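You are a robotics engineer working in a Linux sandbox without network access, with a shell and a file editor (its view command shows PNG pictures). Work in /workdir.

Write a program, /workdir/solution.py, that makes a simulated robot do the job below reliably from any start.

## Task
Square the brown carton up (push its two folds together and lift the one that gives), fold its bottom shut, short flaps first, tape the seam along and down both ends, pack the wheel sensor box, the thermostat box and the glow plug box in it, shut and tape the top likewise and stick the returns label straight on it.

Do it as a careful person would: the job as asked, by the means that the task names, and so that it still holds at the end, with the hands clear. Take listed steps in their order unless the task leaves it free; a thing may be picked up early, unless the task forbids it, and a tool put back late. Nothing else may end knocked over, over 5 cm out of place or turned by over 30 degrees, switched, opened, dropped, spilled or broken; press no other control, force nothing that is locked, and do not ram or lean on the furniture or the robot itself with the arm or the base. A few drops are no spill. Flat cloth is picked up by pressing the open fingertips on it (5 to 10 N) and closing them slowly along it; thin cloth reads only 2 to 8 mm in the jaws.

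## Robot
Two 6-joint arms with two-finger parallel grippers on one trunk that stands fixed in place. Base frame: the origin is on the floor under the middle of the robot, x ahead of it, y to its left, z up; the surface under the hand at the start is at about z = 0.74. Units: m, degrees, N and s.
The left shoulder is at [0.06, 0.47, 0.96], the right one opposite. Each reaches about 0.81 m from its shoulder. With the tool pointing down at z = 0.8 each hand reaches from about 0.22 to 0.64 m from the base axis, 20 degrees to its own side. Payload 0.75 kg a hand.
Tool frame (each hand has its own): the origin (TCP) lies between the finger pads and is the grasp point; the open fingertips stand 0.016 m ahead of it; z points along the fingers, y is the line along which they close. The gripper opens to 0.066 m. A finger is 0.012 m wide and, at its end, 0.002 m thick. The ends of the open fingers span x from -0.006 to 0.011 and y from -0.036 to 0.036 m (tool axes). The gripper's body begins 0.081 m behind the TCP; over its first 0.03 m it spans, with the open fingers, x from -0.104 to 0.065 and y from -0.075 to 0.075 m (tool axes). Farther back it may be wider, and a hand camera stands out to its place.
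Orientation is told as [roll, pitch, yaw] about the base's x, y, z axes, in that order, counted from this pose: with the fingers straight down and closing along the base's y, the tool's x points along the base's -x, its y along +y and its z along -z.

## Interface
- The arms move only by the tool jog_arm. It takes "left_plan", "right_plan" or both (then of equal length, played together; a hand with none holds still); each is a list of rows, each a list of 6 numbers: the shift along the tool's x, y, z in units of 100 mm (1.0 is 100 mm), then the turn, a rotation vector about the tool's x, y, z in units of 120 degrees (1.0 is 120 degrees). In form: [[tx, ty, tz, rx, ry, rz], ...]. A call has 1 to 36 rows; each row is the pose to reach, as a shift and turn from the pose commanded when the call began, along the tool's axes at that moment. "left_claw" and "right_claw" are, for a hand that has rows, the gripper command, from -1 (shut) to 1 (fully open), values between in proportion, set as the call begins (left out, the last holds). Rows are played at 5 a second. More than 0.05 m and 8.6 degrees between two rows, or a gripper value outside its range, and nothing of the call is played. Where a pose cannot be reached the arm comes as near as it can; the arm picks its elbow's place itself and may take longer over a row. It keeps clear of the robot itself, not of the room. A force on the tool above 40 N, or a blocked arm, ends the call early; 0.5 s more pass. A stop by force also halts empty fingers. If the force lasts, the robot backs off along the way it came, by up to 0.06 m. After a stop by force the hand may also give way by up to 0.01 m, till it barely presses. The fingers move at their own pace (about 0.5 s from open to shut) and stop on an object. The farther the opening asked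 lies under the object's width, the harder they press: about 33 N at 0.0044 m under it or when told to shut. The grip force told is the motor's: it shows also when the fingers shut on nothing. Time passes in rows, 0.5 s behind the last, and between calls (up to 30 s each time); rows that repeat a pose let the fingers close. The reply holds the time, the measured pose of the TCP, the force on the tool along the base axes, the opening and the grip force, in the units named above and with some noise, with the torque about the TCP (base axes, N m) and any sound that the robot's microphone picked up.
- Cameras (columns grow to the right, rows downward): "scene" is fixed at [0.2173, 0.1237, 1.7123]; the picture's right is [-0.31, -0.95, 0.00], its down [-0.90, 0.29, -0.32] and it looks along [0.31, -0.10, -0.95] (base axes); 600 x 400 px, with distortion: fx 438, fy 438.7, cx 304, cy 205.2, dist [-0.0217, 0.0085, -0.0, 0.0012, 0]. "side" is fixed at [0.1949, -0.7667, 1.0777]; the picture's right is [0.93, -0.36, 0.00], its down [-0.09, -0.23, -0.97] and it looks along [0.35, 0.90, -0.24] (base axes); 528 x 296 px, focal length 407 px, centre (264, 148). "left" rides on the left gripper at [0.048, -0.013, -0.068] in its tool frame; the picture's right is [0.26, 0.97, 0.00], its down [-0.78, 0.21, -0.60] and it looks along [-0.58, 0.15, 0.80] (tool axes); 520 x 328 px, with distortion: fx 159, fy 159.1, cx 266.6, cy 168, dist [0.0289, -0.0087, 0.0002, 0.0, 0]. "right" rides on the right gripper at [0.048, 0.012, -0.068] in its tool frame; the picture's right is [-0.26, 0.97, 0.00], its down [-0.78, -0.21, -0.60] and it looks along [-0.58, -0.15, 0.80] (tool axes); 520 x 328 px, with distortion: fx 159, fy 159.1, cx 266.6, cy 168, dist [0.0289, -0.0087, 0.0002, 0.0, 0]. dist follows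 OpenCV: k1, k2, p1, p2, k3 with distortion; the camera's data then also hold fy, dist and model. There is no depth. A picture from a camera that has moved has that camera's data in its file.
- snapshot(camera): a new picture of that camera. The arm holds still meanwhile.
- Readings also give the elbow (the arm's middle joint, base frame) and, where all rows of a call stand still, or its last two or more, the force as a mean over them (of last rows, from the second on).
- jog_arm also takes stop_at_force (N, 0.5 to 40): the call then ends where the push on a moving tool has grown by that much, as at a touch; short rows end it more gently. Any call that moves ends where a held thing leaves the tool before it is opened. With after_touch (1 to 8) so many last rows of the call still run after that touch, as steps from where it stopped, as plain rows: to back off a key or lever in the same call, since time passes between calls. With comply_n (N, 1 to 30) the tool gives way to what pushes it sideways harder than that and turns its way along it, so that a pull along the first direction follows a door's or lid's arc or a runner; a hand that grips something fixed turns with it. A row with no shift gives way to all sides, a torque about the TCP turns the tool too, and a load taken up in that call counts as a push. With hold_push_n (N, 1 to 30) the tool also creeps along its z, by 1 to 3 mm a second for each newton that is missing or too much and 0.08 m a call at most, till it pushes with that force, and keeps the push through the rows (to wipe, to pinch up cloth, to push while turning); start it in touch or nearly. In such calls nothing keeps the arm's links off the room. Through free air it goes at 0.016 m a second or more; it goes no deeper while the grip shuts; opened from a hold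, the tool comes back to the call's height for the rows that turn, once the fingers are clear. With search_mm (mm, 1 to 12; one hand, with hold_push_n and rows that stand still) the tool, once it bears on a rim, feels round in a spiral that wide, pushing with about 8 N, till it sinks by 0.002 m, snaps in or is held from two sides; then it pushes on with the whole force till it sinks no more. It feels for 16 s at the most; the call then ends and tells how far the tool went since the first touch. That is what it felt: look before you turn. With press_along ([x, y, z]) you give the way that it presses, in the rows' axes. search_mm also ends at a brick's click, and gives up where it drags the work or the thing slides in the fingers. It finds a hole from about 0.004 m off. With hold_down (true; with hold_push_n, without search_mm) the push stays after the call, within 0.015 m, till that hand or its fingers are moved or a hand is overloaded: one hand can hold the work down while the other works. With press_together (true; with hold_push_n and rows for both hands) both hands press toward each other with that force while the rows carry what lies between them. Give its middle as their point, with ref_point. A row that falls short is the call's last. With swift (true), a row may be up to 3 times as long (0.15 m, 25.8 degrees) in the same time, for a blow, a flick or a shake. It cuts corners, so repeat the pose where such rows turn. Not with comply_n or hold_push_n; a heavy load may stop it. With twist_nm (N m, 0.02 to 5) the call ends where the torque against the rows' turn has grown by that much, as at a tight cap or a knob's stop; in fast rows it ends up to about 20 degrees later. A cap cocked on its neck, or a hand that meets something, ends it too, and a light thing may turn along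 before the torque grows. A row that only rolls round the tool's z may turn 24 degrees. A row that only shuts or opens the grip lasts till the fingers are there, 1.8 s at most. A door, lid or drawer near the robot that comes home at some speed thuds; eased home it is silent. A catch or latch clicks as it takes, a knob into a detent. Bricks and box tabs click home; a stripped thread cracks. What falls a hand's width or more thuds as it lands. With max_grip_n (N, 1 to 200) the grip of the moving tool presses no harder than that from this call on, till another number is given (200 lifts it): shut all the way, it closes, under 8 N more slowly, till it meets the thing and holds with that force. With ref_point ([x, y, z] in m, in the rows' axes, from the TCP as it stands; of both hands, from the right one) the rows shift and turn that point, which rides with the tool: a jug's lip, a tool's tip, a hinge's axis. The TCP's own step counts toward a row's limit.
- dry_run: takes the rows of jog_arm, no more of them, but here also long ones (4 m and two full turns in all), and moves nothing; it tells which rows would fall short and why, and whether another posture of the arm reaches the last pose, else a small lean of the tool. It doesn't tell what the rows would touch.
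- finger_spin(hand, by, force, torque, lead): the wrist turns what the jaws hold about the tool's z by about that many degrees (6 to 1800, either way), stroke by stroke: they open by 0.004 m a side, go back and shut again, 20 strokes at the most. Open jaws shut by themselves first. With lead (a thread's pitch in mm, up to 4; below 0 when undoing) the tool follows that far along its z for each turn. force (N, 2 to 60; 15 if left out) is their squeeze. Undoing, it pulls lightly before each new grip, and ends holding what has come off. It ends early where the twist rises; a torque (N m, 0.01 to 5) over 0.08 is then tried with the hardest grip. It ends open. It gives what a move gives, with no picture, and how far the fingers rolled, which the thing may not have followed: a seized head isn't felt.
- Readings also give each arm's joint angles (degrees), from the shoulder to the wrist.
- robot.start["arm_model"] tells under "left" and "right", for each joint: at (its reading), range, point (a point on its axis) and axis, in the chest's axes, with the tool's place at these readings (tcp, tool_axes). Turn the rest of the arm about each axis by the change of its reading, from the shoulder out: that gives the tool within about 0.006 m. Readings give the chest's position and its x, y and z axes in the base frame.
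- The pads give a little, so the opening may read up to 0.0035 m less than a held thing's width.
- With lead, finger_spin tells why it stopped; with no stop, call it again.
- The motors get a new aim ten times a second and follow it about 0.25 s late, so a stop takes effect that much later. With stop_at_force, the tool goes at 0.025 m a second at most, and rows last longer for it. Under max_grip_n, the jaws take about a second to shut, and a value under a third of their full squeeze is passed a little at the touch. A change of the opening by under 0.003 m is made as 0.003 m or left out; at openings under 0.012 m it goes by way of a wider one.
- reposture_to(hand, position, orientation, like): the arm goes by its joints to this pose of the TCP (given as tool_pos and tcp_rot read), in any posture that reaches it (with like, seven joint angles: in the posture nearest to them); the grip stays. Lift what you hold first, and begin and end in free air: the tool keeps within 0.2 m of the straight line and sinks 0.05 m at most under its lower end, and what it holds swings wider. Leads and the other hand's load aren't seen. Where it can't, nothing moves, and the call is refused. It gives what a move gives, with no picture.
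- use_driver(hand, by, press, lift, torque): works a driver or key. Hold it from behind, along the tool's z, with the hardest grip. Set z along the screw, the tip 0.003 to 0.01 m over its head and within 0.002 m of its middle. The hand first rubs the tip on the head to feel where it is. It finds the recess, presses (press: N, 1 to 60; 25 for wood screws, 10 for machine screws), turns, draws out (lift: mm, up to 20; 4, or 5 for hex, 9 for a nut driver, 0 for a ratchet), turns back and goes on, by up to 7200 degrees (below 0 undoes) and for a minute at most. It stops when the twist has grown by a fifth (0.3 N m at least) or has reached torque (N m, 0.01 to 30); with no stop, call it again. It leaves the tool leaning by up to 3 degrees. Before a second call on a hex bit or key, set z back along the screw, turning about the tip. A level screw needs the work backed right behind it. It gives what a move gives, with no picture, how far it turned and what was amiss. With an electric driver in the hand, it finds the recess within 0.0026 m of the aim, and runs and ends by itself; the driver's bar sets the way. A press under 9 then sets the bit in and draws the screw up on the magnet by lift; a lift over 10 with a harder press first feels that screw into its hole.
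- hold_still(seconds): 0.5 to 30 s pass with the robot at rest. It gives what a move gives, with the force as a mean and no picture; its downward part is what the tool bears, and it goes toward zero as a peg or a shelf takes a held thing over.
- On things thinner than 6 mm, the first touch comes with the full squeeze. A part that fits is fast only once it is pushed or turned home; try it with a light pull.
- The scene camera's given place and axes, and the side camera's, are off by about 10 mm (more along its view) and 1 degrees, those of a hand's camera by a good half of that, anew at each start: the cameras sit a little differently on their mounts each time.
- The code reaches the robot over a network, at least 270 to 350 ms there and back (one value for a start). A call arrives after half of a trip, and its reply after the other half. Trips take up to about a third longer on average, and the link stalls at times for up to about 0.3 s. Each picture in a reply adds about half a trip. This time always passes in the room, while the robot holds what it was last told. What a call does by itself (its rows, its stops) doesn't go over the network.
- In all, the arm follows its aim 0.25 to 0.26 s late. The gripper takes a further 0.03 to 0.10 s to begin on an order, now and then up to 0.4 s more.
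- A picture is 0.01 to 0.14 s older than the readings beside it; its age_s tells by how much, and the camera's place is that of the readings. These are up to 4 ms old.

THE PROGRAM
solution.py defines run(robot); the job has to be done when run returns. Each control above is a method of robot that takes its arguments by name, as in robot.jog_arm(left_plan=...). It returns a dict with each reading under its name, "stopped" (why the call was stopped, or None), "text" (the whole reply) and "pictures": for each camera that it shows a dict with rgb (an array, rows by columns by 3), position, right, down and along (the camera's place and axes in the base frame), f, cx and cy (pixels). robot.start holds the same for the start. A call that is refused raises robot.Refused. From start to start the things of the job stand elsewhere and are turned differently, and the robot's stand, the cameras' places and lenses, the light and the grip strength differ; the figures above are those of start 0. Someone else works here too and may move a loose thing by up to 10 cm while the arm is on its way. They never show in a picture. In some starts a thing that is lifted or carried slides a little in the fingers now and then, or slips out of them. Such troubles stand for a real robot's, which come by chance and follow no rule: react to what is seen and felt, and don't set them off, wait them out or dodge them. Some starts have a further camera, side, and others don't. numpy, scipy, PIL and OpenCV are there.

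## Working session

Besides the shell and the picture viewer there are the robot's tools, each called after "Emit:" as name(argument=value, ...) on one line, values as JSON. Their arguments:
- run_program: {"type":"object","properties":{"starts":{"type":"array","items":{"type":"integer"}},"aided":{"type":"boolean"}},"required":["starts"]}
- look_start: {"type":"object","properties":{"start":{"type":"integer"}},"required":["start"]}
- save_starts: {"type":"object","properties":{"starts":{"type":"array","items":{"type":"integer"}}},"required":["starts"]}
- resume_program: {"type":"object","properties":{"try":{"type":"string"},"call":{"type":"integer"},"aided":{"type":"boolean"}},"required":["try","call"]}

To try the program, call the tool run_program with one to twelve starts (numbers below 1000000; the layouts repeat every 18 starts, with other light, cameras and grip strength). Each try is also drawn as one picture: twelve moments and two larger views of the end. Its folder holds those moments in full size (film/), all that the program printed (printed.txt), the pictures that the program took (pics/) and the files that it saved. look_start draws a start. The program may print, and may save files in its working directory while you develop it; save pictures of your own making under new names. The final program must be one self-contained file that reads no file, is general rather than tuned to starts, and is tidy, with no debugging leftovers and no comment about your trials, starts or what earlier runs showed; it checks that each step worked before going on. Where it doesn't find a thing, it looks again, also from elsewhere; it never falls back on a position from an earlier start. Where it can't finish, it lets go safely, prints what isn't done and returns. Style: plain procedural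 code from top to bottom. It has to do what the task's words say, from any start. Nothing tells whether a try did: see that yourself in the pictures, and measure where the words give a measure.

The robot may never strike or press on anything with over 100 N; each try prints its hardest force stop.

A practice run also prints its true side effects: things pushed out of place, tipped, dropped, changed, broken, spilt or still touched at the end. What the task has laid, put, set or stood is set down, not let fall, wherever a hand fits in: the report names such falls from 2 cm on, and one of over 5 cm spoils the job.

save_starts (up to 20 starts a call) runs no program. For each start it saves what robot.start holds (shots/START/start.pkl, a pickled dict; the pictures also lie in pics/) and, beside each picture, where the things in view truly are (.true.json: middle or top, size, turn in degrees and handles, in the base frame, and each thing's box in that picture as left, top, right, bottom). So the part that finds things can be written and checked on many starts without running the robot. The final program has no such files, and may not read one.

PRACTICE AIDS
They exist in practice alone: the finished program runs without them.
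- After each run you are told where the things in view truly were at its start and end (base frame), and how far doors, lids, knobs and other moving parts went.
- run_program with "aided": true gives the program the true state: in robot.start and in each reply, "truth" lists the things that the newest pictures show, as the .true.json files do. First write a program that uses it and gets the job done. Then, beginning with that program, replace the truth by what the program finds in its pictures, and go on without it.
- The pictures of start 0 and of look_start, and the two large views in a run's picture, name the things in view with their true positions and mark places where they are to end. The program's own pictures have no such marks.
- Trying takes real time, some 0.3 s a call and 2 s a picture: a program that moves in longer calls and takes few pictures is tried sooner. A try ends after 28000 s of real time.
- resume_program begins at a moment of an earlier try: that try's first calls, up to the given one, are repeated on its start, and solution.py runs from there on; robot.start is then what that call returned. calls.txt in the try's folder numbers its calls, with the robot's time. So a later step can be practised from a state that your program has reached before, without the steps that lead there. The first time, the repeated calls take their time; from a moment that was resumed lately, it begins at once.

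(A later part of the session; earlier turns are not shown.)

```bash
cd /workdir && ls && ls dev src && cat solution.py
```

```text
dev
pics
runs
shots
solution.py
src
start0
v
dev:
__pycache__
camfit.py
e1.py
e_flaps.py
e_flip.py
e_fork.py
e_gundown.py
e_hold.py
e_pack.py
e_pin.py
e_roll.py
e_short.py
e_square.py
e_squeeze.py
e_squeeze2.py
e_tape.py
e_top.py
e_turn.py
e_yaw.py
end.py
h.py
joff.py
lib.py
mock.py
mont.py
t_dry.py
t_kin.py

src:
1_arm.py
import sys; sys.path.insert(0,'/workdir/dev')
from e1 import *
def run(robot):
    begin(robot,'063_start0','label');k='right'
    c,T=V(.4255,-.057,.845),spin(Z,-49.3)
    def lab(*cams): snap(*cams);t=D.truth['returns label'];print(D.n,fmt((V(*t['centre'])-c)@T),t['yaw'],t['tilt'],t['foot_top_z'],'returns label' in D.seen,link.now[k+'_contact_force'])
    R=T@pointing(90,12,90);P=lambda u,v,z:(c+T@V(-.047+u,-.074+v,z),R)
    begin_way('left',[(c+T@V(-.04,.03,.06),T@pointing(-30,50))],.066)
    arm[k].held=np.array([[-.05,0,.03,.07]]);begin_way(k,[P(.007,0,.1),P(0,0,.01)]);arm[k].held=np.zeros((0,4));move({k:P(.007,0,.06)},free=True);lab('left')
    for z in(.04,.03,.02,.011): move({k:P(z*z/.22,0,z)},step=.004);lab()
    lab('left');cp('laid')
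    move({k:P(0,0,.015)},jaws=.013,pause=3);lab('left')
    move({k:P(0,-.015,.015)},step=.004);lab();move({k:P(0,-.04,.015)},step=.004,free=True);lab('left')
    move({k:P(0,-.06,.05)});lab('left','scene');cp('free')
```

```bash
cd /workdir && cat src/1_arm.py && cat dev/h.py
```

```text
"""Square up, tape, pack, shut and label a returns carton with two arms."""
from itertools import product
from types import SimpleNamespace

import cv2
import numpy as np
from scipy.ndimage import map_coordinates
from scipy.optimize import least_squares
from scipy.spatial.transform import Rotation

# ---------------------------------------------------------------- geometry
# Lengths are in m and angles in degrees. A pose is a pair (position, rotation matrix).

X, Y, Z = np.eye(3)
SIDE = {"left": 1, "right": -1}
DOWN = np.diag([-1.0, 1.0, -1.0])
BENCH = 0.74
norm = np.linalg.norm


class Trouble(Exception):
    """A step did not go as planned."""


def vec(*parts):
    return np.array(parts, float)


def unit(v):
    return v / norm(v)


def sin(deg):
    return np.sin(np.radians(deg))


def cos(deg):
    return np.cos(np.radians(deg))


def heading(v):
    return np.degrees(np.arctan2(v[1], v[0]))


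def wrap(deg, period=360):
    return (deg + period / 2) % period - period / 2


def spin(axis, deg=1.0):
    return Rotation.from_rotvec(np.multiply.outer(deg, axis), degrees=True).as_matrix()


def turn_between(a, b):
    """The rotation vector, in the axes of a, that turns a into b."""
    return Rotation.from_matrix(a.T @ b).as_rotvec(degrees=True)


def blend(a, b, share):
    return a[0] + (b[0] - a[0]) * share, a[1] @ spin(turn_between(a[1], b[1]), share)


def pointing(azimuth, dip, roll=0):
    """Tool axes with the fingers along an azimuth, dipped below level, and the camera under them."""
    return spin(Z, azimuth) @ spin(Y, dip - 90) @ DOWN @ spin(Z, roll)


def tip_at(point, axes, x=0.0, y=0.0):
    """The tool pose that puts the spot (x, y) of the fingertips' plane on a point."""
    return point - axes @ vec(x, y, 0.016), axes


# ---------------------------------------------------------------- the arms

LINKS = np.array([[0, 0, 0], [0.05955, 0, 0.3], [0, 0, 0.3], [0, 0, 0], [0, 0, 0], [0, 0, 0.1997]])
LOW = vec(-175, -104, 2, -175, -105, -175)
HIGH = vec(175, 70, 160, 175, 126, 175)
# Balls (x, y, z, radius) in tool axes that cover the hand's body and one shut finger.
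BODY = np.array([[-0.08, 0, -0.112, 0.033], [-0.045, 0, -0.12, 0.028], [0.048, 0, -0.08, 0.026],
                 [0, 0.033, -0.108, 0.03], [0, -0.033, -0.108, 0.03], [0, 0, -0.148, 0.042],
                 [0, 0, -0.197, 0.036]])
FINGER = np.array([[0, 0.002, 0.01, 0.005], [0.003, 0.005, -0.01, 0.009],
                   [0.008, 0.01, -0.035, 0.015], [0.008, 0.019, -0.066, 0.025]])

arm = {hand: SimpleNamespace(
    q=None,                  # the joint readings that the last move was meant to give
    aim=None,                # the commanded pose
    lag=np.zeros(6),         # on which side of its friction each joint rests, -1 to 1
    fix=np.zeros(12),        # offsets of the joints, and shift (mm) and turn of the camera
    weight=0.0,              # of what is held, N
    held=np.zeros((0, 4)),   # balls that cover what is held, the first at its middle
) for hand in SIDE}
link = SimpleNamespace(robot=None, now={})
# What the arms keep clear of: (middle, axes, half sizes) by name.
obstacles = {"bench": (vec(0.7, 0, BENCH - 0.1), np.eye(3), vec(0.53, 1, 0.1)),
             "trunk": (vec(0, 0, 0.5), np.eye(3), vec(0.178, 0.7, 0.338)),
             "rack": (vec(0, 0.9, 1), np.eye(3), vec(0.5, 0.3, 1))}


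def call(control, **arguments):
    reply = getattr(link.robot, control)(**arguments)
    link.now.update(reply)
    return reply


def shoulder(hand):
    return vec(0.06, 0.47 * SIDE[hand], 0.96)


def chain(hand, q):
    """The joints' points and the TCP, the joints' axes, and the tool's axes, for one or many postures."""
    roll = -SIDE[hand] * Z
    points, axes, frame = [shoulder(hand) + 0 * q[..., :3]], [], np.eye(3)
    for i, axis in enumerate((roll, Y, Y, roll, Y, roll)):
        frame = frame @ spin(axis, q[..., i])
        axes.append(frame @ axis)
        points.append(points[-1] + frame @ LINKS[i])
    return points, axes, frame


def tool(hand, q):
    points, _, frame = chain(hand, q)
    return points[-1], frame


def postures(hand, pose):
    """The two postures that give a tool pose, or none."""
    wrist = pose[0] - pose[1] @ LINKS[5] - shoulder(hand)
    span, upper, fore = norm(wrist), norm(LINKS[1]), norm(LINKS[2])
    if span >= upper + fore:
        return []
    crook = np.degrees(np.arctan2(LINKS[1, 0], LINKS[1, 2]))
    elbow = np.degrees(np.arccos((span**2 - upper**2 - fore**2) / (2 * upper * fore))) + crook
    lean = np.degrees(np.arccos(wrist[2] / span)
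                      - np.arccos((span**2 + upper**2 - fore**2) / (2 * upper * span))) - crook
    m = (spin(Z, heading(wrist)) @ spin(Y, lean + elbow)).T @ pose[1]
    a, b, c = heading(m[:, 2]), np.degrees(np.arccos(min(m[2, 2], 1))), heading(m[2] * [-1, 1, 0])
    s = -SIDE[hand]
    return [vec(s * heading(wrist), lean, elbow, s * wrap(a + k), b * cos(k), s * wrap(c + k)) for k in (0, 180)]


def posture_near(hand, pose, q):
    found = [q + wrap(other - q) for other in postures(hand, pose)]
    if not found:
        raise Trouble(f"a pose is out of the {hand} hand's reach")
    return min(found, key=lambda other: abs(other - q).sum())


def read_pose(hand):
    angles = link.now[hand + "_tcp_rot"]
    return vec(*link.now[hand + "_tool_pos"]), Rotation.from_euler("xyz", angles, degrees=True).as_matrix() @ DOWN


def read_joints(hand):
    """The joint readings, refined by the finer reading of the tool's pose."""
    coarse = np.delete(link.now[hand + "_joint angles"], 2)
    return posture_near(hand, read_pose(hand), coarse) if postures(hand, read_pose(hand)) else coarse


def opening(hand):
    return link.now[hand + "_opening"]


def actual(hand):
    """Where the tool is."""
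    return tool(hand, read_joints(hand) + arm[hand].fix[:6])


def meant_joints(hand):
    return arm[hand].q + arm[hand].fix[:6]


def meant(hand, shift=0):
    """Where the tool was last sent, or a pose shifted from there."""
    position, axes = tool(hand, meant_joints(hand))
    return position + shift, axes


def aim_for(hand, q, lag):
    """The pose to command so that the soft joints, with their sag and friction, come to read q."""
    points, axes, frame = chain(hand, q)
    weights = [(1, 7.8, (points[1] + points[2]) / 2), (2, 7.8, (points[2] + points[3]) / 2),
               (4, 9.8, points[4] + frame[:, 2] * 0.08)]
    weights += [(5, arm[hand].weight, points[6] + frame @ ball[:3]) for ball in arm[hand].held[:1]]
    torque = vec(*[sum(weight * np.cross(axes[j], middle - points[j])[2]
                       for last, weight, middle in weights if j <= last) for j in range(6)])
    sag = torque * vec(0, 0.18, 0.08, 0.5, 0.35, 0.5)
    friction = vec(0.19, 0.54, 0.14, 0.2, 0.25, 0.2) + abs(torque) * vec(0, 0.075, 0.075, 0.1, 0.15, 0)
    return tool(hand, q + sag + lag * friction)


def settle(hand):
    """Take the readings of a hand that hangs free as the start of its next move."""
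    arm[hand].q = read_joints(hand)
    arm[hand].aim = aim_for(hand, arm[hand].q, arm[hand].lag)


def follow(paths, **options):
    """Play lists of postures, one for each hand, as rows."""
    rows = {hand: [(arm[hand].q, arm[hand].lag, arm[hand].aim)] for hand in paths}
    for step in zip(*paths.values()):
        ends, parts = {}, 1
        for hand, q in zip(paths, step):
            q = q - arm[hand].fix[:6]
            before, lag, aim = rows[hand][-1]
            lag = np.clip(lag + (q - before) / 0.08, -1, 1)
            end = aim_for(hand, q, lag)
            ends[hand] = q, lag, aim, end
            parts = max(parts, 1 + int(max(norm(end[0] - aim[0]) / 0.049, norm(turn_between(aim[1], end[1])) / 8.5)))
        for hand, (q, lag, aim, end) in ends.items():
            rows[hand] += [(q, lag, blend(aim, end, (k + 1) / parts)) for k in range(parts)]
    for first in range(1, max(map(len, rows.values())), 36):
        for hand in paths:
            origin, frame = arm[hand].aim
            batch = rows[hand][first:first + 36]
            options[hand + "_plan"] = [np.r_[(position - origin) @ frame * 10, turn_between(frame, axes) / 120].tolist()
                                       for _, _, (position, axes) in batch]
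        reply = call("jog_arm", **options)
        if reply["stopped"] or "out of reach" in reply["text"]:
            for hand in paths:
                settle(hand)
            raise Trouble(reply["stopped"] or "a move fell short")
        for hand in paths:
            arm[hand].q, arm[hand].lag, arm[hand].aim = rows[hand][first:first + 36][-1]


def claw(width):
    return float(np.clip(width / 0.033 - 1, -1, 1))


def move(ways, step=0.02, turn=6, pause=0, free=False, jaws=None, **options):
    """Take one hand or both along straight lines through a pose or a list of poses.

    With free, the hands are known to end in free air. jaws is the opening to set.
    """
    paths = {hand: [meant_joints(hand)] for hand in ways}
    for stage in zip(*[way if isinstance(way, list) else [way] for way in ways.values()]):
        legs = {hand: (tool(hand, paths[hand][-1]), pose) for hand, pose in zip(ways, stage)}
        count = 1 + int(max(max(norm(b[0] - a[0]) / step, norm(turn_between(a[1], b[1])) / turn)
                            for a, b in legs.values()))
        for (hand, (a, b)), k in product(legs.items(), range(count)):
            paths[hand].append(posture_near(hand, blend(a, b, (k + 1) / count), paths[hand][-1]))
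    if jaws is not None:
        options.update({hand + "_claw": claw(jaws) for hand in ways})
    follow({hand: path[1:] + path[-1:] * pause for hand, path in paths.items()}, **options)
    if free:
        for hand in ways:
            settle(hand)


def balls(hand, q, jaws=None):
    """Middles and radii of balls that cover the forearm, the hand and its load, for many postures."""
    finger = FINGER + vec(0, (opening(hand) if jaws is None else jaws) / 2, 0, 0)
    local = np.vstack([BODY, finger, finger * [1, -1, 1, 1], arm[hand].held])
    points, _, frames = chain(hand, q)
    forearm = np.stack([points[3] + (points[2] - points[3]) * k / 6 for k in range(1, 7)], axis=1)
    middles = points[6][:, None] + np.einsum("nij,kj->nki", frames, local[:, :3])
    return np.concatenate([middles, forearm], axis=1), np.r_[local[:, 3], [0.032] * 6]


def gaps(hand, q, jaws=None, ignore=()):
    """For many postures, the gap to each obstacle and to the other arm."""
    middles, radii = balls(hand, q, jaws)
    found = []
    for name, (middle, axes, half) in obstacles.items():
        if name not in ignore:
            beyond = abs((middles - middle) @ axes) - half
            found.append(norm(np.maximum(beyond, 0), axis=2) + np.minimum(beyond.max(axis=2), 0))
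    found.append(norm(middles - shoulder(hand) + Z * 0.04, axis=2) - 0.11)
    for other in SIDE:
        if other != hand and other not in ignore:
            theirs, sizes = balls(other, meant_joints(other)[None])
            found.append((norm(middles[:, :, None] - theirs, axis=3) - sizes).min(axis=2) - 0.012)
    return (np.array(found) - radii).min(axis=2).T


def best_posture(hand, poses, jaws=None, ignore=()):
    """The posture from which a hand best gets through some poses, and the room it has (below 0: none)."""
    best = (None, -np.inf)
    dense = [blend(a, b, k / 4) for a, b in zip(poses, poses[1:]) for k in range(1, 5)]
    if not all(postures(hand, pose) for pose in dense):
        return best
    for start in postures(hand, poses[0]):
        path = [start]
        for pose in dense:
            path.append(posture_near(hand, pose, path[-1]))
        path = np.array(path)
        travel_left = min((path - LOW).min() - 6, (HIGH - path).min() - 6, path[:, 2].min() - 18,
                          (path[:, 4] * np.sign(start[4])).min() - 10)
        room = min(travel_left / 1000, gaps(hand, path, jaws, ignore).min())
        if travel_left > 0 and room > best[1]:
            best = start, room
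    return best


def between_postures(a, b, step):
    """Postures from a to b. Where the wrist passes through straight, it alone moves."""
    stops = [a, b]
    if a[4] * b[4] < 0:
        straight = a + (b - a) * a[4] / (a[4] - b[4])
        stops[1:1] = [straight + np.eye(6)[4] * np.clip(end[4], -8, 8) for end in (a, b)]
    return np.vstack([np.linspace(a, b, 2 + int(norm((b - a) * vec(1.5, 1.5, 1.2, 0.8, 1, 0.8)) / step))[1:]
                      for a, b in zip(stops, stops[1:])])


def route(hand, start, end):
    """Postures through which an arm gets from start to end clear of everything."""
    least = np.minimum(0.02, gaps(hand, np.array([start, end])).min(axis=0) - 0.002)

    def clear(a, b):
        return (gaps(hand, between_postures(a, b, 2.5)) > least).all()

    if clear(start, end):
        return [end]
    dice = np.random.default_rng(0)
    for spread in (0.5, 1, 2):
        vias = start + dice.uniform(-0.3, 1.3, (100, 1)).clip(0, 1) * (end - start)
        vias += spread * dice.normal([0, -15, -5, 0, 0, 0], [15, 15, 15, 15, 15, 15], (100, 6))
        vias = vias.clip(LOW + 8, HIGH - 8)
        vias = [via for via in vias if via[2] > 25 and max(via[4] * np.sign([start[4], end[4]])) > 12]
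        pairs = product([via for via in vias if clear(start, via)], [via for via in vias if clear(via, end)])
        for a, b in sorted(pairs, key=lambda pair: norm(np.diff([start, *pair, end], axis=0), axis=1).sum())[:200]:
            if clear(a, b):
                return [a, end] if a is b else [a, b, end]
    raise Trouble(f"the {hand} arm finds no clear way")


def travel(hand, end, step=9):
    """Bring an arm through free air to a posture."""
    if end is None:
        raise Trouble(f"a pose is out of the {hand} hand's reach")
    stops = [meant_joints(hand)] + route(hand, meant_joints(hand), end)
    follow({hand: np.vstack([between_postures(a, b, step) for a, b in zip(stops, stops[1:])])})
    settle(hand)
    if abs(meant_joints(hand) - end).max() > 45:
        raise Trouble(f"the {hand} arm took another posture")


def begin_way(hand, poses, jaws=None, ignore=("carton", "bench")):
    """Bring a hand to the first of some poses, in a posture that serves for them all."""
    if jaws is not None and abs(jaws - opening(hand)) > 0.003:
        move({hand: meant(hand)}, jaws=jaws, pause=2)
    travel(hand, best_posture(hand, poses, ignore=ignore + tuple(SIDE))[0])


def rest(hand):
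    """Park a hand beside its shoulder, out of the scene camera's view of the bench."""
    begin_way(hand, [(vec(0.26, 0.47 * SIDE[hand], 1.02), pointing(0, 85))])
"""dev harness: executes src/*.py in this namespace, adds truth helpers"""
import glob,pickle,os,sys,copy,traceback
for _f in sorted(glob.glob('/workdir/src/*.py')): exec(compile(open(_f).read(),_f,'exec'))
np.set_printoptions(precision=4,suppress=True,linewidth=200)
V=vec
D=SimpleNamespace(n=0,truth={},seen=[],mock=False,robot=None,save=True)
STATE=['arm','obstacles']+[k for k in('world','views') if k in globals()]
def note(r):
    for t in r.get('truth',[]): D.truth[t['name']]=t
    if 'truth' in r: D.seen=[t['name'] for t in r['truth']]
class Proxy:
    def __getattr__(s,name):
        if name in('start','Refused'): return getattr(D.robot,name)
        def f(**k):
            r=getattr(D.robot,name)(**k);D.n+=1;note(r)
            if name=='snapshot':
                if not D.mock and D.save:
                    c=k['camera'];p=r['pictures'][c];cv2.imwrite(f's{D.n:03d}_{c}.png',p['rgb'][:,:,::-1])
                    pickle.dump(dict(pic={k:v for k,v in p.items() if k!='rgb'},truth=r.get('truth'),now={k:v for k,v in link.now.items() if k not in('pictures','truth')},**{k:globals()[k] for k in STATE if k!='views'}),open(f's{D.n:03d}_{c}.pkl','wb'))
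            else:
                extra=[l[:160] for l in r['text'].split('\n') if not l.startswith(('time_s','left_','right_','chest','left joints','right joints','stops so far'))]
                if extra: print(f'[{D.n}]',extra)
            return r
        return f
def begin(robot,run=None,name=None):
    D.robot=robot;D.mock=robot.mock is True;link.robot=Proxy()
    if run:
        st=pickle.load(open(f'/workdir/runs/{run}/cp_{name}.pkl','rb'));D.n=st['n'];link.now.update(st['now']);D.truth=st['truth'];D.seen=st['seen']
        for k in STATE:
            if k in st:
                g=globals()[k]
                if isinstance(g,list): g[:]=st[k]
                else: (g if isinstance(g,dict) else vars(g)).update(st[k] if isinstance(g,dict) else vars(st[k]))
        if D.mock: robot.at(arm,link.now)
    else:
        link.now.update(robot.start);note(robot.start)
        for h in SIDE: settle(h)
        if D.mock: D.truth=pickle.load(open('/workdir/runs/025_start0/cp_square.pkl','rb'))['truth']
def cp(name):
    if not D.mock: pickle.dump(dict(n=D.n,truth=D.truth,seen=D.seen,now={k:v for k,v in link.now.items() if k!='pictures'},**{k:globals()[k] for k in STATE}),open(f'cp_{name}.pkl','wb'))
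    print(f'== {name} @{D.n} t={link.now["time_s"]:.0f}')
def snap(*cams):
    if not D.mock:
        for c in cams: link.robot.snapshot(camera=c)
def wait(s): call('hold_still',seconds=s)
FIX0={'left':V(.37,1.28,-1.36,-1.95,1.68,3.71,-6.55,.06,6.69,.11,.11,-.06),'right':V(.12,.75,-1.03,-1.25,1.79,-2.59,-.27,4.41,-5.96,.31,-.06,-.09)}
def fmt(v,k=1000): return '('+','.join(f'{x*k:.0f}' for x in v)+')'
def st(*hs,tag=''):
    if D.mock: return
    o=f'[{D.n}]{tag}'
    for h in hs: o+=f" {h[0]}:e={fmt(actual(h)[0]-meant(h)[0])} F={fmt(link.now[h+'_contact_force'],1)} o={opening(h)*1000:.1f}"
    T=D.truth
    if 'brown carton back wall' in T:
        t=T.get('brown carton',dict(centre=[0],yaw=0,tilt=0))
        def a(n): return f"{T[n]['now']+.01:.0f}" if n in D.seen else '?'
        w=[T[n]['now'] if 'back' not in n else 180-T[n]['now'] for n in D.seen if n.endswith('wall')]
        o+=f" C={fmt(t['centre'])}{'' if 'brown carton' in D.seen else '?'} y{t['yaw']:.0f} t{t['tilt']} w={round(w[0]) if w else '?'} "+' '.join(e[0]+':'+'/'.join(a(f'brown carton {s} {e} flap') for s in('left','right','front','back')) for e in('bottom','top'))
    print(o)
def truebox():
    """true carton frame: centre, columns (to top, to left wall, front->back)"""
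    T=D.truth
    w=[n for n in D.seen if n.endswith(' wall')][0];u=-unit(V(*T[w]['axis']))
    n=[n for n in D.seen if 'flap' in n and('front' in n or 'back' in n)][0]
    d=unit(V(*T[n]['axis']))*(1 if ('front' in n)==('bottom' in n) else -1)
    a=T[w]['now'] if 'back' not in w else 180-T[w]['now']
    e=unit(np.cross(u,d));d=np.cross(e,u);n,k=('brown carton',1) if 'brown carton' in D.seen else('brown carton back wall',-1)
    return V(*T[n]['centre'])+k*(e*(.0018+.085*sin(a))-d*.085*cos(a)),np.c_[u,d,e]
def why(hand,poses):
    q=None
    for p in poses:
        ps=postures(hand,p)
        if not ps: print('  out of reach',fmt(p[0]),round(norm(p[0]-p[1]@LINKS[5]-shoulder(hand)),3));continue
        q=ps[0] if q is None else posture_near(hand,p,q)
        g=gaps(hand,q[None])[0];print('  ',fmt(p[0]),fmt(q,1),(list(obstacles)+['base','other'])[g.argmin()],round(g.min(),3))

_best=best_posture
def best_posture(hand,poses,*a,**k):
    r=_best(hand,poses,*a,**k)
    if r[0] is None and sys._getframe(1).f_code.co_name=='begin_way': print('NO POSTURE',hand);why(hand,poses[::max(1,len(poses)//6)]+poses[-1:])
    return r
```

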